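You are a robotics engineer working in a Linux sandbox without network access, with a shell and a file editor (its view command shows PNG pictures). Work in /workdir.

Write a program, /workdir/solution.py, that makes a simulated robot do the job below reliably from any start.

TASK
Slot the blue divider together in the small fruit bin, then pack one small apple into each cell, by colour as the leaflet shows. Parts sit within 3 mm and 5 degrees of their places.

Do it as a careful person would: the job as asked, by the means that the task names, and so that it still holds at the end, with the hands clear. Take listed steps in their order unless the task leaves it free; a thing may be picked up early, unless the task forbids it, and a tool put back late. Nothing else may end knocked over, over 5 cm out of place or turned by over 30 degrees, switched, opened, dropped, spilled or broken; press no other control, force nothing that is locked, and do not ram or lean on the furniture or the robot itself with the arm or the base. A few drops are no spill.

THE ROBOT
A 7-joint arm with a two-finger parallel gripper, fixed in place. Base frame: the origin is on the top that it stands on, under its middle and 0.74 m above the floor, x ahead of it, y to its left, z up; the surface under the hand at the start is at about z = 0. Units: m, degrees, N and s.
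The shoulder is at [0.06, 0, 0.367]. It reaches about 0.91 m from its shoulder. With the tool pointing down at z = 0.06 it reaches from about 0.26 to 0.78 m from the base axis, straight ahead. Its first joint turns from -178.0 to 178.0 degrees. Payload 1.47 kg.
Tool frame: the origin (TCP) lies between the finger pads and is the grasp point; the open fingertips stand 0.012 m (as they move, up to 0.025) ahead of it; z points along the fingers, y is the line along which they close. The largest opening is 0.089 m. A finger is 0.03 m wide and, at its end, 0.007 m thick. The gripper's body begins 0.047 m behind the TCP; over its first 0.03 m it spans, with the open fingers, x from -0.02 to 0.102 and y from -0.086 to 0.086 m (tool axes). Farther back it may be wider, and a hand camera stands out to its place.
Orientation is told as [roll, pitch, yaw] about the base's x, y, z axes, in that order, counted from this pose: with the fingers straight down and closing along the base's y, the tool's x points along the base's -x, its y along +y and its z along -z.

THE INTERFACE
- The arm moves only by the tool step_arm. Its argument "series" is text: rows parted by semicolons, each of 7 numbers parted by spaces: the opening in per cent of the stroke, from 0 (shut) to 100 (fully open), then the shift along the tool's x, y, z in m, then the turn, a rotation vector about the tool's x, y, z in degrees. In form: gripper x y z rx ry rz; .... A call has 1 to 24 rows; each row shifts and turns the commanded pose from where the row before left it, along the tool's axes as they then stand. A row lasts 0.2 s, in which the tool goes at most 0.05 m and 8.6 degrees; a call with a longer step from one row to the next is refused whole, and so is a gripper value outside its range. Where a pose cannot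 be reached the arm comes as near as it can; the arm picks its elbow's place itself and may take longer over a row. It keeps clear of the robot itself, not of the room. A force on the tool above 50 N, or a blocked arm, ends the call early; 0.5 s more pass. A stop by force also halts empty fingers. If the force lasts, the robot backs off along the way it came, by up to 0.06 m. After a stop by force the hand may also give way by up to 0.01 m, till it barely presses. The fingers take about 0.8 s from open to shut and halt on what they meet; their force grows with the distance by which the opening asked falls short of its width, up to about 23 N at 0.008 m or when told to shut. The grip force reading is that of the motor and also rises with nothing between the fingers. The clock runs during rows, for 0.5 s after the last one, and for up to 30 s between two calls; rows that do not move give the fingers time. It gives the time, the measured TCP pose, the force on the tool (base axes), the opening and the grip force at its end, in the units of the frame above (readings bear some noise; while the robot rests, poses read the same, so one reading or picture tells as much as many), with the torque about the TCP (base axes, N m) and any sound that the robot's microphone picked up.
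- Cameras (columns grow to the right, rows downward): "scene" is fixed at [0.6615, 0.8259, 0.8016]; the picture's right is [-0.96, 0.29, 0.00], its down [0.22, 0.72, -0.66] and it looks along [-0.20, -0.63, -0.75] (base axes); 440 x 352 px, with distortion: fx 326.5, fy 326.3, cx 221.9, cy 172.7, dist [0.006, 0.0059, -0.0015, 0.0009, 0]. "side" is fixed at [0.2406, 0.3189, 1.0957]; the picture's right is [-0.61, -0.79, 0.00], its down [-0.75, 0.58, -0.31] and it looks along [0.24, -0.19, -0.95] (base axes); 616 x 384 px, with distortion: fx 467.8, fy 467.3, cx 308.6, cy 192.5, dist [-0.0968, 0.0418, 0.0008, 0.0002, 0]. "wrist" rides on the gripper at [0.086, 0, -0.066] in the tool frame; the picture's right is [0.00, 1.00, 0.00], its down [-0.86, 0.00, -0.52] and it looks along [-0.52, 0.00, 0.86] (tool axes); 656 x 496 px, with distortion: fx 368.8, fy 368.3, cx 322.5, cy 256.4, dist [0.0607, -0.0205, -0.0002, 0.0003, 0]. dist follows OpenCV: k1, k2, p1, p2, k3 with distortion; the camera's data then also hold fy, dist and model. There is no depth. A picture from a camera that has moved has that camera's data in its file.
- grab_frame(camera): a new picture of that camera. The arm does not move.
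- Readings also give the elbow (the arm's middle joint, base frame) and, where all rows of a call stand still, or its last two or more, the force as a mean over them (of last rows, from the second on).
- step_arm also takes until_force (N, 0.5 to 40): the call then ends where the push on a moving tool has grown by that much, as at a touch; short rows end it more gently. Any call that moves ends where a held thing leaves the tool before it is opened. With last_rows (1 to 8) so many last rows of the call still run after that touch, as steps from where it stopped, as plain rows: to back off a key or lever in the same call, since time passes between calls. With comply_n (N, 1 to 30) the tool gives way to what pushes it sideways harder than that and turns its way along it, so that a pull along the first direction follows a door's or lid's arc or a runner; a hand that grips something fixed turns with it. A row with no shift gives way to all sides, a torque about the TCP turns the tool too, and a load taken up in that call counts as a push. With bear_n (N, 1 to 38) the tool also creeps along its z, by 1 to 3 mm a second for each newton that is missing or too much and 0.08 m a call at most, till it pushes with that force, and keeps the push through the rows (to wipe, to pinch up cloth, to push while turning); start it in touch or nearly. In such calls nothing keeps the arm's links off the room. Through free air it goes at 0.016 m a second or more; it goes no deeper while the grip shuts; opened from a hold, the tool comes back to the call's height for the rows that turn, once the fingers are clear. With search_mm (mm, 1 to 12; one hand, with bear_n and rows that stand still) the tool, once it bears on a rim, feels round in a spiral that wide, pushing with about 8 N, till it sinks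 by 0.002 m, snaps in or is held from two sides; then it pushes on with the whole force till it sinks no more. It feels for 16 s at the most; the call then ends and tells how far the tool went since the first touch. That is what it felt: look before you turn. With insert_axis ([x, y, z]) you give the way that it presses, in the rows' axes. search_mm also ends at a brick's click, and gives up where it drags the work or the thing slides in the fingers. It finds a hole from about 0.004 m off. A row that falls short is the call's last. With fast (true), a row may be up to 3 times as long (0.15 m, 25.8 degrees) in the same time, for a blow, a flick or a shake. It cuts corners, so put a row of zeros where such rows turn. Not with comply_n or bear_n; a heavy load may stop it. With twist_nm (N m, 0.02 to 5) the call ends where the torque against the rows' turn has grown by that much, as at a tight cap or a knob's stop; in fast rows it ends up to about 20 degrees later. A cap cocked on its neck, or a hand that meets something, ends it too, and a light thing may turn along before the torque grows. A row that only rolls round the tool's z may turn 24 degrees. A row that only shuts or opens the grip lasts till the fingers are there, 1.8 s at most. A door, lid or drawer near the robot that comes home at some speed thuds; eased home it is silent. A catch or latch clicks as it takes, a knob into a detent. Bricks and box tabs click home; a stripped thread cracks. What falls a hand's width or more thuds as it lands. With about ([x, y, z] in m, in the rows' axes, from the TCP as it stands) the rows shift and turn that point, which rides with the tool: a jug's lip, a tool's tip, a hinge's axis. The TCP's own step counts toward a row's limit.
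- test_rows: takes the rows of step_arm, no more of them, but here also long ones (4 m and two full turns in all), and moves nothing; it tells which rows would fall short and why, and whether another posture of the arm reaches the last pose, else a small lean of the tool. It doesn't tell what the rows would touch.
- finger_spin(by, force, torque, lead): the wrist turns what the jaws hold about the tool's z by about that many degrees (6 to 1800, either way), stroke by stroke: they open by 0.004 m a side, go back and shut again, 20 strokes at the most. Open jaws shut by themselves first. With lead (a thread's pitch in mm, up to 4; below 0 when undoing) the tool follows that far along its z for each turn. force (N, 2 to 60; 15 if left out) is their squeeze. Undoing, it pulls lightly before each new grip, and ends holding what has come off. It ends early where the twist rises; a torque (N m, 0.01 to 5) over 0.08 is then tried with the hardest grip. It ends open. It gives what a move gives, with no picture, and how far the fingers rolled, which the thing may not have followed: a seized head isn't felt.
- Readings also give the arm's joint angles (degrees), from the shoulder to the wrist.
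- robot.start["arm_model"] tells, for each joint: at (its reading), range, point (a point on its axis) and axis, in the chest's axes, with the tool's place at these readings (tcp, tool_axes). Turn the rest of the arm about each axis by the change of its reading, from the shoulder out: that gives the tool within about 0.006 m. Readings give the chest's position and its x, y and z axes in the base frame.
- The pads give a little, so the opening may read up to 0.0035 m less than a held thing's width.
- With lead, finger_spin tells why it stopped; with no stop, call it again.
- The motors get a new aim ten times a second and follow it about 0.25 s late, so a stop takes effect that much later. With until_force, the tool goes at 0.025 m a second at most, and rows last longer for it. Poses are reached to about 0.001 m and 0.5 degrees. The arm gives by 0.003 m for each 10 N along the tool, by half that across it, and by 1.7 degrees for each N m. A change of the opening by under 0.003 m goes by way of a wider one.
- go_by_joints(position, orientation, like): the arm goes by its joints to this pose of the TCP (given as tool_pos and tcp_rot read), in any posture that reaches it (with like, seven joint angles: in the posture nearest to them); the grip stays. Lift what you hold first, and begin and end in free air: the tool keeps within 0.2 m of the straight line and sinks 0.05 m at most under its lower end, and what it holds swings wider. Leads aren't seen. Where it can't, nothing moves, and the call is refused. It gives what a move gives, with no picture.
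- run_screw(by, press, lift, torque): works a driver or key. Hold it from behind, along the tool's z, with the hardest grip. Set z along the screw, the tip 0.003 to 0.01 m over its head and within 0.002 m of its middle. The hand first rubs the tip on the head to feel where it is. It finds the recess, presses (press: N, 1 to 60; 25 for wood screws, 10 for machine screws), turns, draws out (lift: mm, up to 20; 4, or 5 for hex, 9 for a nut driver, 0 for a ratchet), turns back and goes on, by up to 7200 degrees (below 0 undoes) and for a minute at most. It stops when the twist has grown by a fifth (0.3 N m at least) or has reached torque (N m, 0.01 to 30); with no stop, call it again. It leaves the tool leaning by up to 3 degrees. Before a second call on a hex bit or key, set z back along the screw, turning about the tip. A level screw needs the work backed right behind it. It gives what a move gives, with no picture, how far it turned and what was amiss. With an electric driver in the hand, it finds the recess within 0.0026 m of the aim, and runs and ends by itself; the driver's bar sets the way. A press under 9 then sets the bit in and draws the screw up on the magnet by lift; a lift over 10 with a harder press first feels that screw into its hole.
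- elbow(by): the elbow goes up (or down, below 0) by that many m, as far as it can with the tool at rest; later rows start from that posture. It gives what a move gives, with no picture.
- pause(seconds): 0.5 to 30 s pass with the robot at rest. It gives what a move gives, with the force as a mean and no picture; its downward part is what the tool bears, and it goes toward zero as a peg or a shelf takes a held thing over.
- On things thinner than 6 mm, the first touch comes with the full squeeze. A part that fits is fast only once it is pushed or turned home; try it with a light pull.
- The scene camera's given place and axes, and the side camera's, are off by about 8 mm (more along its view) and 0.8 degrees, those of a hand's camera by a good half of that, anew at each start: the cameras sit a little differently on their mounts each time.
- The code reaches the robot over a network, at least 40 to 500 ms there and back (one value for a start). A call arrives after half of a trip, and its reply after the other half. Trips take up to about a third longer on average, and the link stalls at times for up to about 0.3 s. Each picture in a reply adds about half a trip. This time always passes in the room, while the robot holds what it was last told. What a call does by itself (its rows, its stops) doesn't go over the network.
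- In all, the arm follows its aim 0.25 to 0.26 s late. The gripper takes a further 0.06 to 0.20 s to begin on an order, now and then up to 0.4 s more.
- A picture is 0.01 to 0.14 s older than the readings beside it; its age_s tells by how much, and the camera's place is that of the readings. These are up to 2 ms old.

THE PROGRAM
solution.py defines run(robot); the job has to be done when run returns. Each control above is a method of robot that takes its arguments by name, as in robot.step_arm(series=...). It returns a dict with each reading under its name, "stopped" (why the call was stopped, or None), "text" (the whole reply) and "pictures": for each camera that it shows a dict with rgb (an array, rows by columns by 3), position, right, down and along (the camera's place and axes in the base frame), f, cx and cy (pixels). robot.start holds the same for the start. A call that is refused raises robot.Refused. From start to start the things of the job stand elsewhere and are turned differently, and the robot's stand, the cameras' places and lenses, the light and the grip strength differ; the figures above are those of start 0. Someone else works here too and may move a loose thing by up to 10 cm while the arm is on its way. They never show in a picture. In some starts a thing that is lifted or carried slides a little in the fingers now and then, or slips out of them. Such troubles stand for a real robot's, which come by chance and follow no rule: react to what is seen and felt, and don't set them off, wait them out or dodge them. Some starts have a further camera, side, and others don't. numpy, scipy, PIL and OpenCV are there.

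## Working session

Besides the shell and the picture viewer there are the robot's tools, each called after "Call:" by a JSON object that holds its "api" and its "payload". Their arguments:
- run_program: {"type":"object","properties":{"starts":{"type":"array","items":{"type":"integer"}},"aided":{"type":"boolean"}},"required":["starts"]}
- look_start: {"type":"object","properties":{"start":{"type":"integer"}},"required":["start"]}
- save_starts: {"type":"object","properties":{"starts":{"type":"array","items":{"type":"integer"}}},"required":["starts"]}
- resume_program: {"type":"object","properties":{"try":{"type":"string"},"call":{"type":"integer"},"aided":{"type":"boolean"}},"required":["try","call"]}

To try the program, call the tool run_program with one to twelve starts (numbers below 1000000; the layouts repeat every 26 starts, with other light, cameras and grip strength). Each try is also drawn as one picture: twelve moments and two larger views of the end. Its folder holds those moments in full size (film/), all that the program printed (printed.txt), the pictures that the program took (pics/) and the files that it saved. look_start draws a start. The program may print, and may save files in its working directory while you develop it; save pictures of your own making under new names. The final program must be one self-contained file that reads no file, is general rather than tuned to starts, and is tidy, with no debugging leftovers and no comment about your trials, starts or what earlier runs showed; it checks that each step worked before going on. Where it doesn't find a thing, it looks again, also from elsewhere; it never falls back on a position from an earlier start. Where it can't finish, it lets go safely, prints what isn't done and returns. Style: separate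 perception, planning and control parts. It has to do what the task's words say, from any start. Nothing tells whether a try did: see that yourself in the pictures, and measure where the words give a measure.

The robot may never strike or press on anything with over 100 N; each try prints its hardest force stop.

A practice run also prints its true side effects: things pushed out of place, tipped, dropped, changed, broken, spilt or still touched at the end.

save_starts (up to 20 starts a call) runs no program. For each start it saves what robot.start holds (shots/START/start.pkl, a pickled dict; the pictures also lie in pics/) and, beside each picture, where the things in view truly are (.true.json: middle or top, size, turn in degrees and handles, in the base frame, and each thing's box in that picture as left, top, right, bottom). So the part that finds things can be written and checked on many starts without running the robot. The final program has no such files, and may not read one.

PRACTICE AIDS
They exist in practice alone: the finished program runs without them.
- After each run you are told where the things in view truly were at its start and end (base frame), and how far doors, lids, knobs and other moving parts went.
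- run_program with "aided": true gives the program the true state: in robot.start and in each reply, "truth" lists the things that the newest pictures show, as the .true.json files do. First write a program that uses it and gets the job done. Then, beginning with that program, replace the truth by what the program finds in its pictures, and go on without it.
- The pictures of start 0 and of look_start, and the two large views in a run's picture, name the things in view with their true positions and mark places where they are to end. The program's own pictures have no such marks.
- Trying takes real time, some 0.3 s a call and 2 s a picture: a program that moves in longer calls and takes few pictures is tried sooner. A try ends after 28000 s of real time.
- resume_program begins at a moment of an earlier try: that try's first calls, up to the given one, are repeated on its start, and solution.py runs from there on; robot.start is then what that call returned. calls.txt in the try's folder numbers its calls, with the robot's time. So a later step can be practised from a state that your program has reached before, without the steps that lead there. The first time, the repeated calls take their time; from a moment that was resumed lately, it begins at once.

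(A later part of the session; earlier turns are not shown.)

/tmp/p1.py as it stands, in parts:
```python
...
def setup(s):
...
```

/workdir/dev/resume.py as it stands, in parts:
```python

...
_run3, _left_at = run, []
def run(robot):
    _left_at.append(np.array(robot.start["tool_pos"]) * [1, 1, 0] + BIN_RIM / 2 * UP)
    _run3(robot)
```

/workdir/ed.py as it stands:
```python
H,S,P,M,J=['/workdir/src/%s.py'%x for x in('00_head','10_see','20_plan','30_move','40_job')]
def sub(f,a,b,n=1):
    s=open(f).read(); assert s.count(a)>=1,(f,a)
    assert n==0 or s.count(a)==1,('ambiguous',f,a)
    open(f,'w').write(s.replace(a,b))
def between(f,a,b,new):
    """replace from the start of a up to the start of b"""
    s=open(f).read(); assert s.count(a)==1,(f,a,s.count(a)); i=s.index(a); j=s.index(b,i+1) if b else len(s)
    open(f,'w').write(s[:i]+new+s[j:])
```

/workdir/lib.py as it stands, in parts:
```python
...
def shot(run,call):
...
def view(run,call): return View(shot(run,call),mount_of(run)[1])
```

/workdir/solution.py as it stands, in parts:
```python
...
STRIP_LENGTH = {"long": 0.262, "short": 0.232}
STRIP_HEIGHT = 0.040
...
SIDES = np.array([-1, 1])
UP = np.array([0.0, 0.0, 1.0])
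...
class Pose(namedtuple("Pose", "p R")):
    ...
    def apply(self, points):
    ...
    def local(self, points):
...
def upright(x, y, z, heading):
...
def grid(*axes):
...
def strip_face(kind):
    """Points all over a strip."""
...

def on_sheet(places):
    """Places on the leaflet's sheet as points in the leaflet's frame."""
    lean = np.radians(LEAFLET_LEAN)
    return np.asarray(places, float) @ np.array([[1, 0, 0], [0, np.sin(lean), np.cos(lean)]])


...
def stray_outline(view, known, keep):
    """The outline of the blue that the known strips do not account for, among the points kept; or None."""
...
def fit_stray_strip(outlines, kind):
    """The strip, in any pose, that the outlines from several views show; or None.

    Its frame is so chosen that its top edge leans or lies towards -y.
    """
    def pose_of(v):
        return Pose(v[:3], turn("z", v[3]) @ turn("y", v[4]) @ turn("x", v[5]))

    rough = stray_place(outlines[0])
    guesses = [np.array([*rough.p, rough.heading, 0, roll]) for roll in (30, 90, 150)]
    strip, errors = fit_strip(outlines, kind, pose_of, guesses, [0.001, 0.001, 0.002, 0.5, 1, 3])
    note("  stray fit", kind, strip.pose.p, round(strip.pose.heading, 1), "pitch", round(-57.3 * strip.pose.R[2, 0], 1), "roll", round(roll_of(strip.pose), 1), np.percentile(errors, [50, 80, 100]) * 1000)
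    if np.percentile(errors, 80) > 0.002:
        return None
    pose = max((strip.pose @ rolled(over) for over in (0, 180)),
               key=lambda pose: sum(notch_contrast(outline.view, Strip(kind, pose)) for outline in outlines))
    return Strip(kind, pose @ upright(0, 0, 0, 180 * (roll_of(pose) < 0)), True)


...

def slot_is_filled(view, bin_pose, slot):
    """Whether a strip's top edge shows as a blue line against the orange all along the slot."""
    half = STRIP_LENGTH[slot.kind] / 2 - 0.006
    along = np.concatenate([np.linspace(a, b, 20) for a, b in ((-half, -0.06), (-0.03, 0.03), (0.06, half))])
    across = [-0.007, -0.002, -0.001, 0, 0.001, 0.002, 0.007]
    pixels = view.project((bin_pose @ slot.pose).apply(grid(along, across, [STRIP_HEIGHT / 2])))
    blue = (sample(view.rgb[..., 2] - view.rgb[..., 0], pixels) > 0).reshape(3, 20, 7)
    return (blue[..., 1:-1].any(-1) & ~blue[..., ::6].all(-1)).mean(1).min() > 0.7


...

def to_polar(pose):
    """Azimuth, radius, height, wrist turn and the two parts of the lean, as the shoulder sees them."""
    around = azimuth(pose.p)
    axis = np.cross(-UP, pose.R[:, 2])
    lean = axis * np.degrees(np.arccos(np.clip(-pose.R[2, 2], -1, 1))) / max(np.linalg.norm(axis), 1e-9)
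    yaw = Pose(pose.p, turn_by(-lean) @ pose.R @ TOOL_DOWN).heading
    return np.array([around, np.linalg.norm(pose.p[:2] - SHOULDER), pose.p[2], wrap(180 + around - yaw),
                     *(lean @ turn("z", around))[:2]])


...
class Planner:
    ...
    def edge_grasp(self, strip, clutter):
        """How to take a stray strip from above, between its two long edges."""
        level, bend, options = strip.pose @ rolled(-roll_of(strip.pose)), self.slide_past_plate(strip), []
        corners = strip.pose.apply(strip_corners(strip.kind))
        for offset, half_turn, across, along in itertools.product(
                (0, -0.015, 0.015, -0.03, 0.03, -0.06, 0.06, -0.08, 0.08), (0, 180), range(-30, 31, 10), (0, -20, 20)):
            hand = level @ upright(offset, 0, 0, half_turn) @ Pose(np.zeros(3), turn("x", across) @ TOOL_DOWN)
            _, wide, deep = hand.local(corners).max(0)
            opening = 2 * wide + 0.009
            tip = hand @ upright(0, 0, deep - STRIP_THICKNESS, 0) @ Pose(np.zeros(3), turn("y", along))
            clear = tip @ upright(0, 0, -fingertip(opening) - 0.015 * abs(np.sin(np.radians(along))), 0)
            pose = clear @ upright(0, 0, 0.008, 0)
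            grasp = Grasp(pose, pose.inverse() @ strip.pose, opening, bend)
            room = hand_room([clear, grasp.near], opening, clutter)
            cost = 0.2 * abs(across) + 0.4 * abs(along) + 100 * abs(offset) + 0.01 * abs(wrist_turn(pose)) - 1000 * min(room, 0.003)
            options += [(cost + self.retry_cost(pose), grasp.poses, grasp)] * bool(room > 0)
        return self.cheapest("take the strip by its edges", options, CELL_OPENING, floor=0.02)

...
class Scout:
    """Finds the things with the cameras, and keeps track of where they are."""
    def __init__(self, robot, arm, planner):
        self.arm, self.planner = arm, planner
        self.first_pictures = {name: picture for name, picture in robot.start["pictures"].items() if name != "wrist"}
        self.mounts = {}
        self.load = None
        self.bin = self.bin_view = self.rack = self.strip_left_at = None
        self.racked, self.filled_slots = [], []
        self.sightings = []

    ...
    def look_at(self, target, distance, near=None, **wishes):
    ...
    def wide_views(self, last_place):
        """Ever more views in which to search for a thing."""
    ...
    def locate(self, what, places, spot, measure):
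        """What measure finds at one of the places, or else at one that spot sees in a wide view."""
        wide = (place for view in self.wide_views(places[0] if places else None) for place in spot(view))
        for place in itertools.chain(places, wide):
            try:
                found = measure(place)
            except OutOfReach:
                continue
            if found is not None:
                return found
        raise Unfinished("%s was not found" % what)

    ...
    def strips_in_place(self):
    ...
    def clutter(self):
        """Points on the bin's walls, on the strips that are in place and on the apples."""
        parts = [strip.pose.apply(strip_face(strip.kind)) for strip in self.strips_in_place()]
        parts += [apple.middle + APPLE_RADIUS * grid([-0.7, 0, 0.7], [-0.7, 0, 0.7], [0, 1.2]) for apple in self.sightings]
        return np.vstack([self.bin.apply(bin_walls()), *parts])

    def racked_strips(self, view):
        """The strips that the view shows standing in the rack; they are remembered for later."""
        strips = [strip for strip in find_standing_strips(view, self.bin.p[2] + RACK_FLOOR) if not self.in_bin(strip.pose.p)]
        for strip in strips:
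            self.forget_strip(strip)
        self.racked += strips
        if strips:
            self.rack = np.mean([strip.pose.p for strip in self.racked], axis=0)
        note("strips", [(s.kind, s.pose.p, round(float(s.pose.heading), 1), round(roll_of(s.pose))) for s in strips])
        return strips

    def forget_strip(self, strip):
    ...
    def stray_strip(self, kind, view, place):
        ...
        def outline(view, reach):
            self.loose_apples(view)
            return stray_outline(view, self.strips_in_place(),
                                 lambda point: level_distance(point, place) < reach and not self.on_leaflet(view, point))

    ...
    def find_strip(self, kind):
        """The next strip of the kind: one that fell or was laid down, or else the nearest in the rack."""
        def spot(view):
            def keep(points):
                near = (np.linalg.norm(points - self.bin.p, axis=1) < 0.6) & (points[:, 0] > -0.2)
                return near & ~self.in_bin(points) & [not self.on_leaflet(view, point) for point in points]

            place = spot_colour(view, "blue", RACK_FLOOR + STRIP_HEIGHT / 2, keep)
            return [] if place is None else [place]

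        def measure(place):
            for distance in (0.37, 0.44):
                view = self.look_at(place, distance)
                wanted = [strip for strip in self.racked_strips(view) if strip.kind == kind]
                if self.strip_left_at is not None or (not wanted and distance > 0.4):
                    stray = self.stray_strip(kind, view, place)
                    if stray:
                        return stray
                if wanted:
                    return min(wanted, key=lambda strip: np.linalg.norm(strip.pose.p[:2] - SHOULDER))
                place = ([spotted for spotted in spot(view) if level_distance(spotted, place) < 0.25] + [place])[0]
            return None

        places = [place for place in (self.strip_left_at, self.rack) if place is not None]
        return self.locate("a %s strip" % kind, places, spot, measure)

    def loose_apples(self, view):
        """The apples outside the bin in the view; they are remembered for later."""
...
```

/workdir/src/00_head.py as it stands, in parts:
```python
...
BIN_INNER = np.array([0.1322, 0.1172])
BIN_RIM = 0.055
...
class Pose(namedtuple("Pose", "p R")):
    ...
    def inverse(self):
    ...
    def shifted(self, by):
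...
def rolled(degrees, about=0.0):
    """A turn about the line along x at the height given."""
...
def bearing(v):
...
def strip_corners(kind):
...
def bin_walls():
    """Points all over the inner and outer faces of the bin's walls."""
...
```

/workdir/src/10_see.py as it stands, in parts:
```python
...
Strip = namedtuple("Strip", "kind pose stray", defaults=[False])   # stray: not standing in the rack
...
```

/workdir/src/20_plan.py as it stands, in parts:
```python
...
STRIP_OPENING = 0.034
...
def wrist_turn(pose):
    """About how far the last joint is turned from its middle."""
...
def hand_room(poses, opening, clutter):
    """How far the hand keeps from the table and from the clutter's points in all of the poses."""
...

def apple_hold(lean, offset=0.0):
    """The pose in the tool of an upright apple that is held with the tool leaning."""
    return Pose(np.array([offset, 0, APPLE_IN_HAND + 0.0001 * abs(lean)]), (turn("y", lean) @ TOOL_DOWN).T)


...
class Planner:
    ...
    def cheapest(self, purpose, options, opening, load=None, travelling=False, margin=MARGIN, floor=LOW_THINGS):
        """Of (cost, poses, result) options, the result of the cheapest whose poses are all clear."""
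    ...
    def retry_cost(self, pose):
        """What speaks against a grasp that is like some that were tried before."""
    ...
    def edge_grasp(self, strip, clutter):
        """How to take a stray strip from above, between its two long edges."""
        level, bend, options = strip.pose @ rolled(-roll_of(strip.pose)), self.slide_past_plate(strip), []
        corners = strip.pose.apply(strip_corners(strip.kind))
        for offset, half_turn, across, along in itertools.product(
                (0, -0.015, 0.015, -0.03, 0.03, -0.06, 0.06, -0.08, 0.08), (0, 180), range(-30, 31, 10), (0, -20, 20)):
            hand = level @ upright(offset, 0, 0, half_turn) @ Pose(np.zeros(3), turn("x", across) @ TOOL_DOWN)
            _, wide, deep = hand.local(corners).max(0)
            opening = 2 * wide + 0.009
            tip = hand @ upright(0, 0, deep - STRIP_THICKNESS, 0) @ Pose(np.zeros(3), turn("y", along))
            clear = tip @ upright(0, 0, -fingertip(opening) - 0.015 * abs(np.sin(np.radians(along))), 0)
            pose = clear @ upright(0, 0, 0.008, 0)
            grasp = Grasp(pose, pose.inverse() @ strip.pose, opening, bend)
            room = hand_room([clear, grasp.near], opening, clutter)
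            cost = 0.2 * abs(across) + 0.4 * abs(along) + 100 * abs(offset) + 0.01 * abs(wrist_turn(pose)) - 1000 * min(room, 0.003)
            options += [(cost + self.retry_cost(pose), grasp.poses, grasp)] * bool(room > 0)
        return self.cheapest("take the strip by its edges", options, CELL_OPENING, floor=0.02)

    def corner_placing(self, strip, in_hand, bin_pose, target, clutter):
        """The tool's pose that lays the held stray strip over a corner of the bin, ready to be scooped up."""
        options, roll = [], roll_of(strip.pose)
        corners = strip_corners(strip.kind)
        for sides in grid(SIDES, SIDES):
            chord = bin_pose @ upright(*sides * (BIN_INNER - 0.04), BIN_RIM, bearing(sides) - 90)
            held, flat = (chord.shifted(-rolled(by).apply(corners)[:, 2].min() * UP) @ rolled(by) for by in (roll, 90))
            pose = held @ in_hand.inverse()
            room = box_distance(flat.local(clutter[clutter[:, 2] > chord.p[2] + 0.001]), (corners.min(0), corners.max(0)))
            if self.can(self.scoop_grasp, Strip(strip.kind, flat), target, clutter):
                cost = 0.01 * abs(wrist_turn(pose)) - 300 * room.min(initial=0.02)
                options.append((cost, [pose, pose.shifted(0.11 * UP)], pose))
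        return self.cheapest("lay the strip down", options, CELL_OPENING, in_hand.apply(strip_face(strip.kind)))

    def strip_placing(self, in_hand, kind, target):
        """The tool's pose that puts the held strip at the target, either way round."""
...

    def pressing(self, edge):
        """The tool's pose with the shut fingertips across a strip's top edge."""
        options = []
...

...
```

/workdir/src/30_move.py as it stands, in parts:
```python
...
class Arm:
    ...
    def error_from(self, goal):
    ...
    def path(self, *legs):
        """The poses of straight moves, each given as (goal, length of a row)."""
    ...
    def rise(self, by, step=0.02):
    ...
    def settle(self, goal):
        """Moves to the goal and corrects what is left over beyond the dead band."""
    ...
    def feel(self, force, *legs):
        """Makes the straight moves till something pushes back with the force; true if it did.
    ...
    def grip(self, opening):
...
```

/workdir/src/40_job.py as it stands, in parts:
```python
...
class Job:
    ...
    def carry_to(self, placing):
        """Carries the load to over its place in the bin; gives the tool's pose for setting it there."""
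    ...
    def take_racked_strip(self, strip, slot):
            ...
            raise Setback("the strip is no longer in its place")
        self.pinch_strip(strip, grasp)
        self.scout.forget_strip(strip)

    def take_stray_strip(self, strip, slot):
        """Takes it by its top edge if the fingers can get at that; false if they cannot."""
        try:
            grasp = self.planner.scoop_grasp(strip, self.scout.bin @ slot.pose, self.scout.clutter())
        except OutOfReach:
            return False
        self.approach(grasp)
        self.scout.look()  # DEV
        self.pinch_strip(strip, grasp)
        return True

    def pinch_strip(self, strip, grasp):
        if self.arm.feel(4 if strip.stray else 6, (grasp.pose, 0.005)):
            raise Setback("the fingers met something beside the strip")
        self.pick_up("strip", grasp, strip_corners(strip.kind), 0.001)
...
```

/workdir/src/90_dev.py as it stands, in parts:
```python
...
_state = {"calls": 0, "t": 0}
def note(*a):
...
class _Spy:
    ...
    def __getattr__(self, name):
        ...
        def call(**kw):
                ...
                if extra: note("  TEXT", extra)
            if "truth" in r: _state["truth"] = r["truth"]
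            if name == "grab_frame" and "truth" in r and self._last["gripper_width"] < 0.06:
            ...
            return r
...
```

View /tmp/m.png

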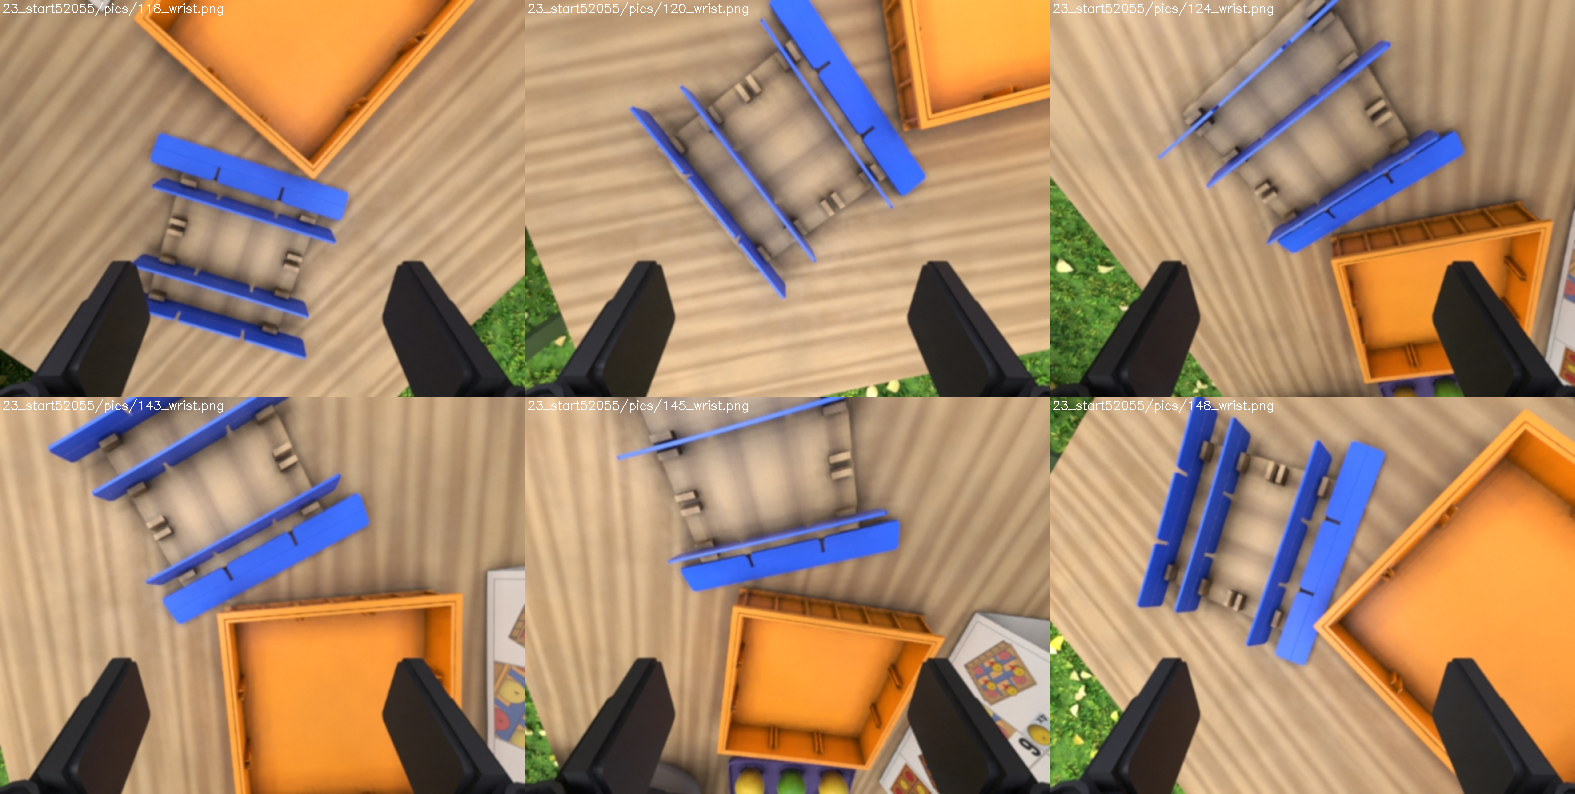

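```bash
cd /workdir && python3 - <<'EOF'
from ed import *
sub(H,'''def on_sheet(places):''','''def rack_slot():
    """Points on the rack's floor and posts round a strip that stands in it, in the strip's frame."""
    floor = grid(np.linspace(-0.095, 0.095, 33), np.linspace(-0.024, 0.024, 9), [0])
    posts = grid(np.outer(SIDES, [0.07, 0.08, 0.09]).ravel(), np.linspace(-0.01, 0.01, 5), [0.008, 0.016])
    return np.vstack([floor, posts]) - STRIP_HEIGHT / 2 * UP


def on_sheet(places):''')
sub(S,'''    if np.percentile(errors, 80) > 0.002:
        return None''','''    if np.percentile(errors, 80) > 0.002 or not -0.003 < strip.pose.p[2] < 0.1:
        return None''')
sub(P,'''        for offset, half_turn, across, along in itertools.product(
                (0, -0.015, 0.015, -0.03, 0.03, -0.06, 0.06, -0.08, 0.08), (0, 180), range(-30, 31, 10), (0, -20, 20)):''',
'''        offsets = np.linspace(-1, 1, 13) * (STRIP_LENGTH[strip.kind] / 2 - 0.02)
        for offset, half_turn, across, along in itertools.product(offsets, (0, 180), range(-30, 31, 5), (0, -20, 20)):''')
sub(P,'- 1000 * min(room, 0.003)','- 4000 * min(room, 0.003)')
sub(J,'''        self.racked, self.filled_slots = [], []''','''        self.racked, self.rack_slots, self.filled_slots = [], [], []''')
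sub(J,'''        """Points on the bin's walls, on the strips that are in place and on the apples."""
        parts = [strip.pose.apply(strip_face(strip.kind)) for strip in self.strips_in_place()]
''','''        """Points on the bin's walls, on the rack, on the strips that are in place and on the apples."""
        parts = [strip.pose.apply(strip_face(strip.kind)) for strip in self.strips_in_place()]
        parts += [slot.apply(rack_slot()) for slot in self.rack_slots]
''')
between(J,'''        for strip in strips:
            self.forget_strip(strip)
''','''        note("strips"''','''        self.racked = [strip for strip in self.racked if not strip_is_gone(view, strip)]
        for strip in strips:
            self.forget_strip(strip)
            offsets = np.abs([strip.pose.local(slot.p) for slot in self.rack_slots] or np.zeros((0, 3)))
            if (offsets[:, 0] > 0.015).any():
                self.rack_slots = []
            if not self.rack_slots or offsets[:, 1].min() > 0.015:
                self.rack_slots.append(upright(*strip.pose.p, strip.pose.heading))
        self.racked += strips
''')
sub(J,'self.bin = self.bin_view = self.rack = self.strip_left_at = None','self.bin = self.bin_view = self.strip_left_at = None')
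sub(J,'''        places = [place for place in (self.strip_left_at, self.rack) if place is not None]
''','''        places = [] if self.strip_left_at is None else [self.strip_left_at]
        if self.racked:
            places.append(np.mean([strip.pose.p for strip in self.racked], axis=0))
''')
sub(J,'''            self.loose_apples(view)
            return stray_outline(''','''            self.loose_apples(view)
            self.racked_strips(view)
            return stray_outline(''')
sub(S,'''def slot_is_filled(''','''def strip_is_gone(view, strip):
    """Whether the view shows the strip's place, but not the strip."""
    share = view.share("bluish", strip.pose.apply(grid(np.linspace(-0.1, 0.1, 21), [0], [STRIP_HEIGHT / 4])))
    return share is not None and share < 0.2


def slot_is_filled(''')
sub(J,'''        wide = (place for view in self.wide_views(places[0] if places else None) for place in spot(view))''',
'''        wide = (place for view in self.wide_views(places[0] if places else None) for place in spot(view)
                if in_work_area(getattr(place, "p", place)))''')
sub(J,'''                near = (np.linalg.norm(points - self.bin.p, axis=1) < 0.6) & (points[:, 0] > -0.2)''','''                near = (np.linalg.norm(points - self.bin.p, axis=1) < 0.6) & in_work_area(points)''')
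sub(P,'''def to_polar(pose):''','''def in_work_area(points):
    return (points[..., 0] > -0.2) & (np.abs(np.linalg.norm(points[..., :2], axis=-1) - 0.6) < 0.44)


def to_polar(pose):''')
EOF
cat >> dev/resume.py <<'EOF'


_find = Scout.find_strip


def _find_strip(self, kind):
    if not self.rack_slots and not _left_at[1:]:
        _left_at.append(1)
        rack = [t for t in _state["all"] if t["name"] == "strip rack"]
        if rack:
            r = upright(*rack[0]["centre"][:2], 0.03, rack[0]["yaw"])
            self.rack_slots = [r @ upright(x, 0, 0, 90) for x in (-0.081, -0.027, 0.027, 0.081)]
            self.racked_strips(self.look_at(r.p, 0.42))
    return _find(self, kind)


Scout.find_strip = _find_strip
EOF
sed -i 's/            if "truth" in r: _state\["truth"\] = r\["truth"\]/            if "truth" in r:\n                _state["truth"] = r["truth"]; _state["all"] = r["truth"] + _state.get("all", [])[:200]/' src/90_dev.py
sed -i 's/^    _left_at.append(np.array/    _state["calls"] = CALL\n    robot.start["pictures"].setdefault("scene", robot.grab_frame(camera="scene")["pictures"]["scene"]); _state["calls"] += 1\n    _left_at.append(np.array/' dev/resume.py
cat > mkres.sh <<'EOF'
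#!/bin/bash
cd /workdir; (cat src/[0-8]*.py src/90_dev.py dev/resume.py; echo "CALL=$1") > solution.py; python3 -m py_compile solution.py
EOF
./mkres.sh 40
```

```text
(no output)
```

Call:
{"api": "resume_program", "payload": {"try": "022_start52055", "call": 40, "aided": true}}

```text
start 52055: the program ran to its end; ended at 481 s after 243 calls; force stops 0; side effects: none; picture: runs/024_start52055/film.png
truly, at the start (base frame, m): small fruit bin middle [0.383, -0.275, 0.028], turned 179.0 degrees; long divider strip middle [0.757, -0.124, 0.03], turned -68.0 degrees; short divider strip middle [0.707, -0.144, 0.03], turned -68.0 degrees; long divider strip middle [0.657, -0.164, 0.03], turned -68.0 degrees; short divider strip middle [0.607, -0.185, 0.03], turned -68.0 degrees; small apple middle [0.112, -0.209, 0.03], turned 6.0 degrees; small apple middle [0.032, -0.219, 0.029], turned 73.0 degrees; small apple middle [-0.047, -0.228, 0.029], turned 140.0 degrees; small apple middle [0.121, -0.288, 0.029], turned -153.0 degrees; small apple middle [0.042, -0.297, 0.03], turned -86.0 degrees; small apple middle [-0.039, -0.306, 0.029], turned -19.0 degrees; small apple middle [0.129, -0.368, 0.03], turned 48.0 degrees; small apple middle [0.05, -0.378, 0.029], turned 115.0 degrees; small apple middle [-0.029, -0.386, 0.03], turned -178.0 degrees; packing leaflet middle [0.331, -0.564, 0.133], turned -179.0 degrees; strip rack middle [0.682, -0.154, 0.012], turned -158.0 degrees
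truly, at the end (base frame, m): small fruit bin middle [0.382, -0.275, 0.028], turned 179.0 degrees; long divider strip middle [0.758, -0.122, 0.03], turned -67.0 degrees; short divider strip middle [0.709, -0.143, 0.03], turned -67.0 degrees; long divider strip middle [0.382, -0.236, 0.025], turned -1.0 degrees; short divider strip middle [0.609, -0.184, 0.03], turned -67.0 degrees; small apple middle [0.112, -0.209, 0.03], turned 6.0 degrees; small apple middle [0.032, -0.219, 0.029], turned 73.0 degrees; small apple middle [-0.047, -0.228, 0.029], turned 140.0 degrees; small apple middle [0.121, -0.288, 0.029], turned -153.0 degrees; small apple middle [0.042, -0.297, 0.03], turned -86.0 degrees; small apple middle [-0.039, -0.306, 0.029], turned -19.0 degrees; small apple middle [0.129, -0.368, 0.03], turned 48.0 degrees; small apple middle [0.05, -0.378, 0.029], turned 115.0 degrees; small apple middle [-0.029, -0.386, 0.03], turned -178.0 degrees; packing leaflet middle [0.331, -0.564, 0.133], turned -179.0 degrees; strip rack middle [0.684, -0.153, 0.012], turned -157.0 degrees
The divider is in and the apples are packed.
```

```bash
cd /workdir && cat > lg.sh <<'EOF'
#!/bin/bash
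d=$(ls -d runs/${1:-}* | tail -1); echo $d; grep -v -E "joints|bin moved|strips \[|stray fit|  thread [0-9]+ .*None$" $d/log.txt | cut -c1-${3:-210} | head -${2:-50}
EOF
chmod +x lg.sh; ./lg.sh
```

```text
runs/024_start52055
[67 99s] bin [ 0.383  -0.2752  0.    ] 179.29051906115563 [-0.0017  0.0028  0.0018 -0.0946 -0.3382 -0.1452] leaflet [ 0.3294 -0.5641  0.    ] ryrygyryr ['red', 'yellow', 'green']
[69 102s] resume with 0 done
[84 120s]   stray truth [0.577, -0.204, 0.007] -68.0 74 err [ 0.3084 -0.7512  0.7098] roll 72.9337626807891
[90 133s] touched [  0.2302  -0.5155 -17.0896   0.1      0.0362  -0.038 ]
[90 133s] SETBACK the fingers met something beside the strip
[101 149s]   stray truth [0.577, -0.204, 0.007] -68.0 74 err [ 0.6693 -0.2669  1.122 ] roll 72.5727919810513
[107 167s] touched [  0.5119   0.4478 -17.6228   0.1     -0.1444  -0.0445]
[107 167s] SETBACK the fingers met something beside the strip
[119 185s]   stray truth [0.577, -0.204, 0.007] -68.0 74 err [ 0.8301 -0.4227  0.7507] roll 74.64823186512669
[124 198s] touched [  0.0551   0.6107 -16.7801   0.      -0.1245   0.0751]
[124 198s] SETBACK the fingers met something beside the strip
[136 215s]   stray truth [0.577, -0.204, 0.007] -68.0 74 err [ 0.4853 -0.5168  1.0279] roll 72.96630322853818
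[141 230s] touched [  0.5732   0.7965 -16.2988   0.1      0.0733  -0.0247]
[141 230s] SETBACK the fingers met something beside the strip
[153 248s]   stray truth [0.577, -0.204, 0.007] -68.0 74 err [ 0.6329 -0.5018  0.6426] roll 74.46732232640515
[159 262s] touched [  0.1712  -0.4592 -15.1429  -0.1     -0.0989  -0.0325]
[159 262s] SETBACK the fingers met something beside the strip
[171 279s]   stray truth [0.577, -0.204, 0.007] -68.0 74 err [ 0.6727 -0.5799  0.7684] roll 73.42799208799941
[176 292s] touched [  0.5971  -0.5555 -10.6372  -0.1046  -0.0536   0.0842]
[176 292s] SETBACK the fingers met something beside the strip
[188 309s]   stray truth [0.577, -0.204, 0.007] -68.0 74 err [ 0.6631 -0.7478  1.0727] roll 73.03365524596865
[193 324s] touched [ -1.1684  -0.0427 -15.5127   0.1     -0.0647  -0.0443]
[193 324s] SETBACK the fingers met something beside the strip
[205 342s]   stray truth [0.577, -0.204, 0.007] -68.0 74 err [ 0.612  -0.6054  0.7569] roll 74.03464634755338
[209 354s] touched [ -0.5139   0.8738 -10.274   -0.0269   0.2015  -0.3769]
[209 354s] SETBACK the fingers met something beside the strip
[220 371s]   stray truth [0.577, -0.204, 0.007] -68.0 74 err [ 0.5591 -0.7225  0.615 ] roll 74.77099237081083
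[225 386s] touched [ 0.5593 -1.0082 -6.4313 -0.1    -0.0249  0.0059]
[228 388s] gripped strip 0.0397 [-112.2771   -0.       22.1652] polar [-28.98     0.6364   0.0214  38.5251   7.87    -6.17  ]
[237 404s] laid [-0.4086 -0.2097 -1.3182  0.0999 -0.2043 -0.0069] 0.0397
[249 422s]   stray truth [0.472, -0.353, 0.058] 44.0 90 err [-0.4875 -0.2352  0.1697] roll 90.56399937410683
[256 434s] gripped strip 0.0034 [-1.5003  0.     20.5973] polar [-40.5239   0.5291   0.0814 -85.1025  -4.6689 -55.3675]
[257 434s]   truth in hand [-0.001   0.0007  0.0302] tilt 58
[259 438s]   truth in hand [-0.0007 -0.0001  0.0307] tilt 56
[261 441s]   truth in hand [-0.0004  0.0002  0.0302] tilt 0
[275 466s] inserted [ 0.148  -0.1399 -9.6666 -0.0001  0.2     0.0673]
[276 466s]   truth in hand [-0.0009  0.      0.0303] tilt 0
[282 479s] pressed 0.0 -0.6
```

```bash
cd /workdir && cat > /tmp/e1.py <<'EOF'
import sys; sys.path.insert(0,'/workdir'); sys.path.insert(0,'/tmp')
from p1 import *
P,bp,T=setup(3)
bp=upright(0.383,-0.2752,0,179.29)
st=Strip('long',upright(0.5764,-0.2049,0.007,112.4)@rolled(73),True)
R=[Strip('short',upright(0.6105,-0.1839,0.01,112.4)@rolled(10)@upright(0,0,.02,0)),Strip('short',upright(0.7078,-0.1441,0.03,112.4))]
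parts={'bin':bp.apply(bin_walls()),'strip':np.vstack([s.pose.apply(strip_face(s.kind)) for s in R]),'rack':upright(0.6105,-0.1839,0.03,112.4).apply(rack_slot())}
cl=np.vstack(list(parts.values()))
for k in range(9):
    t=time.time(); g=P.edge_grasp(st,cl); P.tried.append(g.pose)
    lev=st.pose@rolled(-73); z=lev.R.T@g.pose.R[:,2]
    clear=g.pose@upright(0,0,-0.008,0)
    print('off %.0f along %.0f across %.0f open %.1f'%(1000*lev.local(g.pose.apply([0,0,.023]))[0],np.degrees(np.arcsin(z[0])),np.degrees(np.arctan2(z[1],-z[2])),g.opening*1e3),{n:round(1000*hand_room([clear],g.opening,p),1) for n,p in parts.items()},round(time.time()-t,1))
print([t for t in T if 'rack' in t['name']])
EOF
python3 /tmp/e1.py; python3 - <<'EOF'
from lib import *
a=shot('024_start52055',80)['rgb']; b=shot('024_start52055',226)['rgb']
cv2.imwrite('/tmp/m.png',cv2.resize(np.hstack([a,b])[...,::-1],None,fx=1.4,fy=1.4))
EOF
```

```text
off -18 along -0 across -10 open 49.1 {'bin': np.float64(0.7), 'strip': np.float64(0.7), 'rack': np.float64(0.7)} 2.5
off -18 along -0 across -10 open 49.1 {'bin': np.float64(0.7), 'strip': np.float64(0.7), 'rack': np.float64(0.7)} 2.5
off -111 along -0 across 0 open 48.1 {'bin': np.float64(2.7), 'strip': np.float64(2.1), 'rack': np.float64(2.7)} 2.5
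off -111 along -0 across 0 open 48.1 {'bin': np.float64(2.7), 'strip': np.float64(2.1), 'rack': np.float64(2.7)} 2.5
off -18 along -0 across -10 open 49.1 {'bin': np.float64(0.7), 'strip': np.float64(0.7), 'rack': np.float64(0.7)} 2.4
off -18 along -0 across -10 open 49.1 {'bin': np.float64(0.7), 'strip': np.float64(0.7), 'rack': np.float64(0.7)} 2.3
off -111 along -0 across 0 open 48.1 {'bin': np.float64(2.7), 'strip': np.float64(2.1), 'rack': np.float64(2.7)} 2.3
off -111 along -0 across 0 open 48.1 {'bin': np.float64(2.7), 'strip': np.float64(2.1), 'rack': np.float64(2.7)} 2.4
off -18 along -0 across -10 open 49.1 {'bin': np.float64(0.7), 'strip': np.float64(0.7), 'rack': np.float64(0.7)} 2.3
[{'name': 'strip rack', 'centre': [0.682, -0.154, 0.012], 'size': [0.2, 0.19, 0.024], 'yaw': -158.0, 'tilt': 0, 'foot_top_z': [0.0, 0.024], 'box': [114, 206, 208, 287]}]
```

View /tmp/m.png

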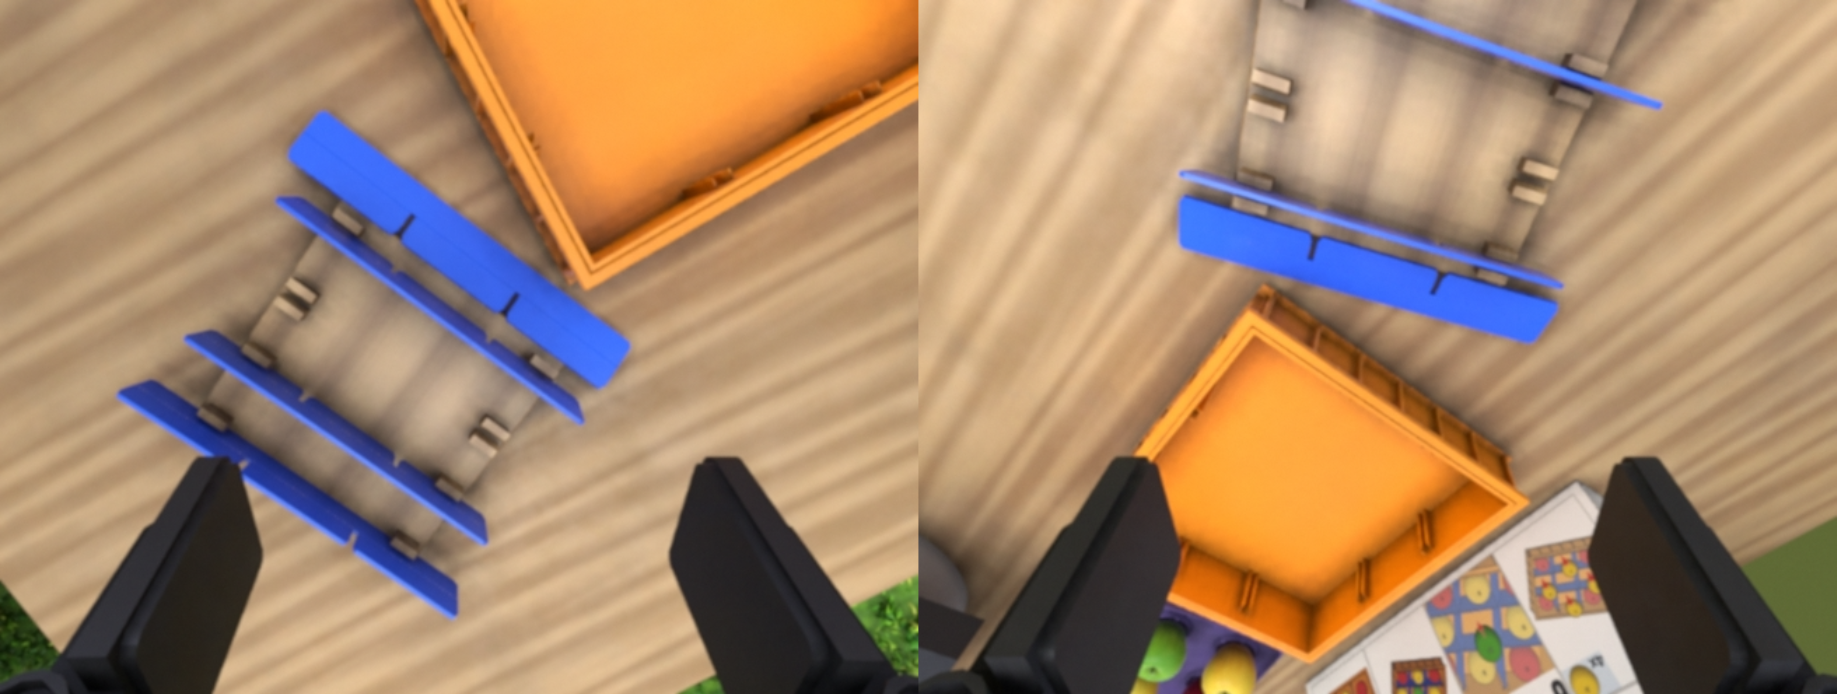

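```bash
cd /workdir && python3 - <<'EOF'
from ed import *
between(P,'''            room = hand_room([clear, grasp.near], opening, clutter)''','''        return self.cheapest("take the strip by its edges"''','''            below = hand_room([clear], opening, clutter)
            if below > 0:
                beside = hand_room([clear @ upright(0, 0, -0.01, 0), grasp.near], opening, clutter)
                cost = (0.1 * abs(across) + 0.3 * abs(along) + 40 * abs(offset) + 0.01 * abs(wrist_turn(pose))
                        - 3000 * min(below, 0.003) - 1500 * min(beside, 0.007))
                options.append((cost + 2 * self.retry_cost(pose), grasp.poses, grasp))
''')
sub(P,'''        for sides in grid(SIDES, SIDES):
            chord = bin_pose @ upright(*sides * (BIN_INNER - 0.04), BIN_RIM, bearing(sides) - 90)
''','''        for chord in corner_chords(bin_pose):
''')
sub(P,'''def apple_hold(''','''def corner_chords(bin_pose):
    """Frames on the bin's rim whose x runs across a corner and whose y points out of the bin."""
    return [bin_pose @ upright(*sides * (BIN_INNER - 0.04), BIN_RIM, bearing(sides) - 90) for sides in grid(SIDES, SIDES)]


def apple_hold(''')
between(P,'''    def strip_placing(''','''    def pressing(''','''    def strip_placing(self, in_hand, kind, *targets):
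        """The tool's pose that puts the held strip at one of the targets, either way round."""
        poses = [target @ upright(0, 0, 0, half_turn) @ in_hand.inverse() for target in targets for half_turn in (0, 180)]
        options = [(abs(wrist_turn(pose)), [pose, pose.shifted(0.11 * UP)], pose) for pose in poses]
        return self.cheapest("set the strip down", options, STRIP_OPENING, in_hand.apply(strip_corners(kind)))

''')
sub(J,'''        self.pinch_strip(strip, grasp)
        return True
''','''        self.pinch_strip(strip, grasp)
        self.renew_grip(strip.kind)
        return True

    def renew_grip(self, kind):
        """Stands the held strip on the bin's rim and grips it anew, level and at the full depth."""
        in_hand = self.scout.load.in_hand
        goal = self.carry_to(lambda: self.planner.strip_placing(
            in_hand, kind, *[chord.shifted(STRIP_HEIGHT / 2 * UP) for chord in corner_chords(self.scout.bin)]))
        self.arm.settle(goal.shifted(0.04 * UP))
        self.arm.feel(3, (goal.shifted(0.02 * UP), 0.005), (goal.shifted(-0.006 * UP), 0.0015))
        note("on rim", self.arm.error_from(goal) * [1e3, 1e3, 1e3, 1, 1, 1])
        self.arm.grip(0.008)
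        self.arm.settle(goal)
        self.arm.grip(0)
        self.arm.rise(0.06)
''')
EOF
python3 /tmp/e1.py | head -5;  ./mkres.sh 159
```

```text
off -111 along -0 across -5 open 48.7 {'bin': np.float64(1.7), 'strip': np.float64(1.7), 'rack': np.float64(1.7)} 1.5
off -37 along -0 across -10 open 49.1 {'bin': np.float64(0.7), 'strip': np.float64(0.7), 'rack': np.float64(0.7)} 1.5
off -111 along -0 across -5 open 48.7 {'bin': np.float64(1.7), 'strip': np.float64(1.7), 'rack': np.float64(1.7)} 1.5
off -37 along -0 across -10 open 49.1 {'bin': np.float64(0.7), 'strip': np.float64(0.7), 'rack': np.float64(0.7)} 1.5
off -111 along -0 across -5 open 48.7 {'bin': np.float64(1.7), 'strip': np.float64(1.7), 'rack': np.float64(1.7)} 1.5
```

Call:
{"api": "resume_program", "payload": {"try": "022_start52054", "call": 159, "aided": true}}

```text
start 52054: the program ran to its end; ended at 549 s after 119 calls; force stops 0; side effects: none; picture: runs/025_start52054/film.png
truly, at the start (base frame, m): small fruit bin middle [0.325, -0.169, 0.028], turned 95.0 degrees; long divider strip middle [0.312, 0.222, 0.03], turned 31.0 degrees; short divider strip middle [0.339, 0.175, 0.03], turned 31.0 degrees; long divider strip middle [0.367, 0.129, 0.03], turned 31.0 degrees; short divider strip middle [0.394, 0.082, 0.03], turned 31.0 degrees; small apple middle [0.223, -0.392, 0.03], turned 84.0 degrees; small apple middle [0.216, -0.472, 0.029], turned 151.0 degrees; small apple middle [0.208, -0.55, 0.029], turned -142.0 degrees; small apple middle [0.303, -0.399, 0.029], turned -75.0 degrees; small apple middle [0.295, -0.479, 0.03], turned -8.0 degrees; small apple middle [0.286, -0.559, 0.029], turned 59.0 degrees; small apple middle [0.529, -0.433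, 0.026], turned -27.0 degrees; small apple middle [0.375, -0.488, 0.029], turned -167.0 degrees; small apple middle [0.366, -0.567, 0.03], turned -100.0 degrees; apple tray middle [0.295, -0.479, 0.007], turned -96.0 degrees; packing leaflet middle [0.61, -0.123, 0.133], turned -90.0 degrees
truly, at the end (base frame, m): small fruit bin middle [0.325, -0.169, 0.028], turned 95.0 degrees; long divider strip middle [0.364, -0.166, 0.025], turned -85.0 degrees; short divider strip middle [0.321, -0.125, 0.025], turned 5.0 degrees; long divider strip middle [0.286, -0.172, 0.025], turned -85.0 degrees; short divider strip middle [0.329, -0.213, 0.025], turned 5.0 degrees; small apple middle [0.223, -0.392, 0.03], turned 84.0 degrees; small apple middle [0.216, -0.472, 0.029], turned 151.0 degrees; small apple middle [0.208, -0.55, 0.029], turned -142.0 degrees; small apple middle [0.303, -0.399, 0.029], turned -75.0 degrees; small apple middle [0.295, -0.479, 0.03], turned -8.0 degrees; small apple middle [0.286, -0.559, 0.029], turned 59.0 degrees; small apple middle [0.529, -0.433, 0.026], turned -27.0 degrees; small apple middle [0.375, -0.488, 0.029], turned -167.0 degrees; small apple middle [0.366, -0.567, 0.03], turned -100.0 degrees; packing leaflet middle [0.61, -0.123, 0.133], turned -90.0 degrees; apple tray middle [0.295, -0.479, 0.007], turned -96.0 degrees
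The divider is in and the apples are packed.
```

```bash
cd /workdir && ./lg.sh; ./mkres.sh 158
```

```text
runs/025_start52054
[185 367s] bin [ 0.3253 -0.1685  0.0003] -85.20921350949355 [-0.0001  0.0013  0.0039 -0.0025  0.1744 -0.1062] leaflet [ 0.6106 -0.1227  0.    ] ryrygyryr ['red', 'yellow', 'green']
[187 370s] resume with 3 done
[201 393s]   stray truth [0.399, -0.052, 0.056] 34.0 92 err [-0.1023 -0.2328 -0.2485] roll 92.45416169084292
[205 406s] touched [-0.5024 -0.1726 -5.5865  0.0104  0.0491 -0.138 ]
[207 408s]   truth in hand [0.0004 0.0003 0.0219] tilt 92
[208 410s] gripped strip 0.0399 [ 0.2942  0.     21.6164] polar [ -9.0368   0.3433   0.0713 -43.4971   6.6791   0.2105]
[209 410s]   truth in hand [ 0.0002 -0.      0.0219] tilt 92
[211 415s]   truth in hand [-0.0002 -0.0002  0.0228] tilt 92
[213 419s]   truth in hand [0.     0.0002 0.0224] tilt 92
[217 429s] laid [-0.2384 -0.7471 -0.975   0.1     0.0091  0.1025] 0.0399
[232 454s]   stray truth [0.394, -0.069, 0.058] -40.0 90 err [-0.8174  0.0875  0.4008] roll 89.63987543063209
[238 468s] gripped strip 0.0048 [-0.138  0.    21.553] polar [-13.3296   0.3369   0.0841  26.7269  44.3715 -22.2551]
[239 468s]   truth in hand [-0.0001 -0.0031  0.0325] tilt 62
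[241 472s]   truth in hand [-0.0008  0.0003  0.0336] tilt 50
[243 476s]   truth in hand [-0.0004 -0.      0.0331] tilt 0
[247 485s] on rim [ -0.28     0.7816 -12.4726  -0.      -0.2     -0.0122]
[253 494s]   truth in hand [-0.0004  0.0004  0.0213] tilt 0
[268 527s] inserted [-0.1486 -0.1208 -0.0726  0.1     0.1    -0.0123]
[269 527s]   truth in hand [-0.     -0.0001  0.0219] tilt 0
[277 547s] pressed 0.0 -0.6
```

Call:
{"api": "resume_program", "payload": {"try": "022_start52059", "call": 158, "aided": true}}

```text
start 52059: the program ran to its end; ended at 513 s after 121 calls; force stops 0; side effects: none; picture: runs/026_start52059/film.png
truly, at the start (base frame, m): small fruit bin middle [0.362, 0.278, 0.028], turned -178.0 degrees; long divider strip middle [-0.027, 0.355, 0.03], turned 63.0 degrees; short divider strip middle [0.021, 0.33, 0.03], turned 63.0 degrees; long divider strip middle [0.069, 0.306, 0.03], turned 63.0 degrees; short divider strip middle [0.117, 0.281, 0.03], turned 63.0 degrees; small apple middle [0.581, 0.186, 0.03], turned -179.0 degrees; small apple middle [0.661, 0.188, 0.029], turned -112.0 degrees; small apple middle [0.74, 0.19, 0.029], turned -45.0 degrees; small apple middle [0.579, 0.267, 0.029], turned 22.0 degrees; small apple middle [0.659, 0.267, 0.03], turned 89.0 degrees; small apple middle [0.74, 0.268, 0.029], turned 156.0 degrees; small apple middle [0.579, 0.347, 0.03], turned -137.0 degrees; small apple middle [0.659, 0.349, 0.029], turned -70.0 degrees; small apple middle [0.738, 0.349, 0.03], turned -3.0 degrees
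truly, at the end (base frame, m): small fruit bin middle [0.364, 0.277, 0.028], turned -178.0 degrees; long divider strip middle [0.363, 0.316, 0.025], turned 2.0 degrees; short divider strip middle [0.407, 0.278, 0.025], turned 92.0 degrees; long divider strip middle [0.365, 0.238, 0.025], turned 2.0 degrees; short divider strip middle [0.319, 0.275, 0.025], turned 92.0 degrees; small apple middle [0.581, 0.186, 0.03], turned -179.0 degrees; small apple middle [0.661, 0.188, 0.029], turned -112.0 degrees; small apple middle [0.74, 0.19, 0.029], turned -45.0 degrees; small apple middle [0.579, 0.267, 0.029], turned 22.0 degrees; small apple middle [0.659, 0.267, 0.03], turned 89.0 degrees; small apple middle [0.74, 0.268, 0.029], turned 156.0 degrees; small apple middle [0.579, 0.347, 0.03], turned -137.0 degrees; small apple middle [0.659, 0.349, 0.029], turned -70.0 degrees; small apple middle [0.738, 0.349, 0.03], turned -3.0 degrees; apple tray middle [0.66, 0.268, 0.007], turned 1.0 degrees; packing leaflet middle [0.365, 0.607, 0.133], turned -1.0 degrees
The divider is in and the apples are packed.
```

```bash
cd /workdir && ./lg.sh
```

```text
runs/026_start52059
[182 337s] bin [0.3634 0.2768 0.0002] 1.5892022651928708 [ 0.0043  0.0005 -0.012  -0.3159 -0.0654 -0.2594] leaflet [0.3656 0.6055 0.    ] ryrygyryr ['red', 'yellow', 'green']
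[184 340s] resume with 3 done
[200 363s]   stray truth [0.395, 0.278, 0.045] 91.0 0 err [-0.302  -0.2468  0.0457] roll 179.00344708134688
[206 380s]   truth in hand [-0.0004  0.0002 -0.0005] tilt 0
[207 382s] gripped strip 0.003 [-0.7071  0.     -0.4495] polar [ 39.6765   0.4349   0.0451 -51.6842  -0.0467   0.0369]
[208 382s]   truth in hand [-0.0004  0.0002 -0.0004] tilt 0
[210 386s]   truth in hand [ 0.0004  0.0001 -0.0003] tilt 0
[212 391s]   truth in hand [0.0001 0.0001 0.001 ] tilt 0
[217 401s] laid [-0.0619  1.212  -2.262   0.      0.     -0.2053] 0.003
[230 420s]   stray truth [0.273, 0.196, 0.076] -43.0 0 err [ 0.2952 -0.7054 -0.3274] roll 0.24454002743775619
[236 430s] gripped strip 0.003 [-0.2296  0.     18.4684] polar [42.5505  0.2889  0.097  85.7575  0.0111  0.246 ]
[237 430s]   truth in hand [-0.0006  0.0004  0.0188] tilt 0
[239 435s]   truth in hand [-0.0008 -0.0001  0.0191] tilt 0
[241 439s]   truth in hand [-0.0006  0.0002  0.0194] tilt 0
[246 450s] on rim [-0.3977  0.4033 -1.2671 -0.0002  0.2     0.1072]
[254 461s]   truth in hand [-0.0009 -0.0001  0.0172] tilt 0
[264 482s]   thread 40 [ 3.3 -1.   0.7] [-0.03 -0.03  0.05] [  0.7   0.1 -40.1   0.    0.    0.3] RELIEF [1. 0. 0.] 0.00
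[270 495s] inserted [-0.1674 -0.4044  1.1329  0.      0.      0.0072]
[271 495s]   truth in hand [-0.0009 -0.      0.0175] tilt 0
[278 511s] pressed 0.0 -0.7
```

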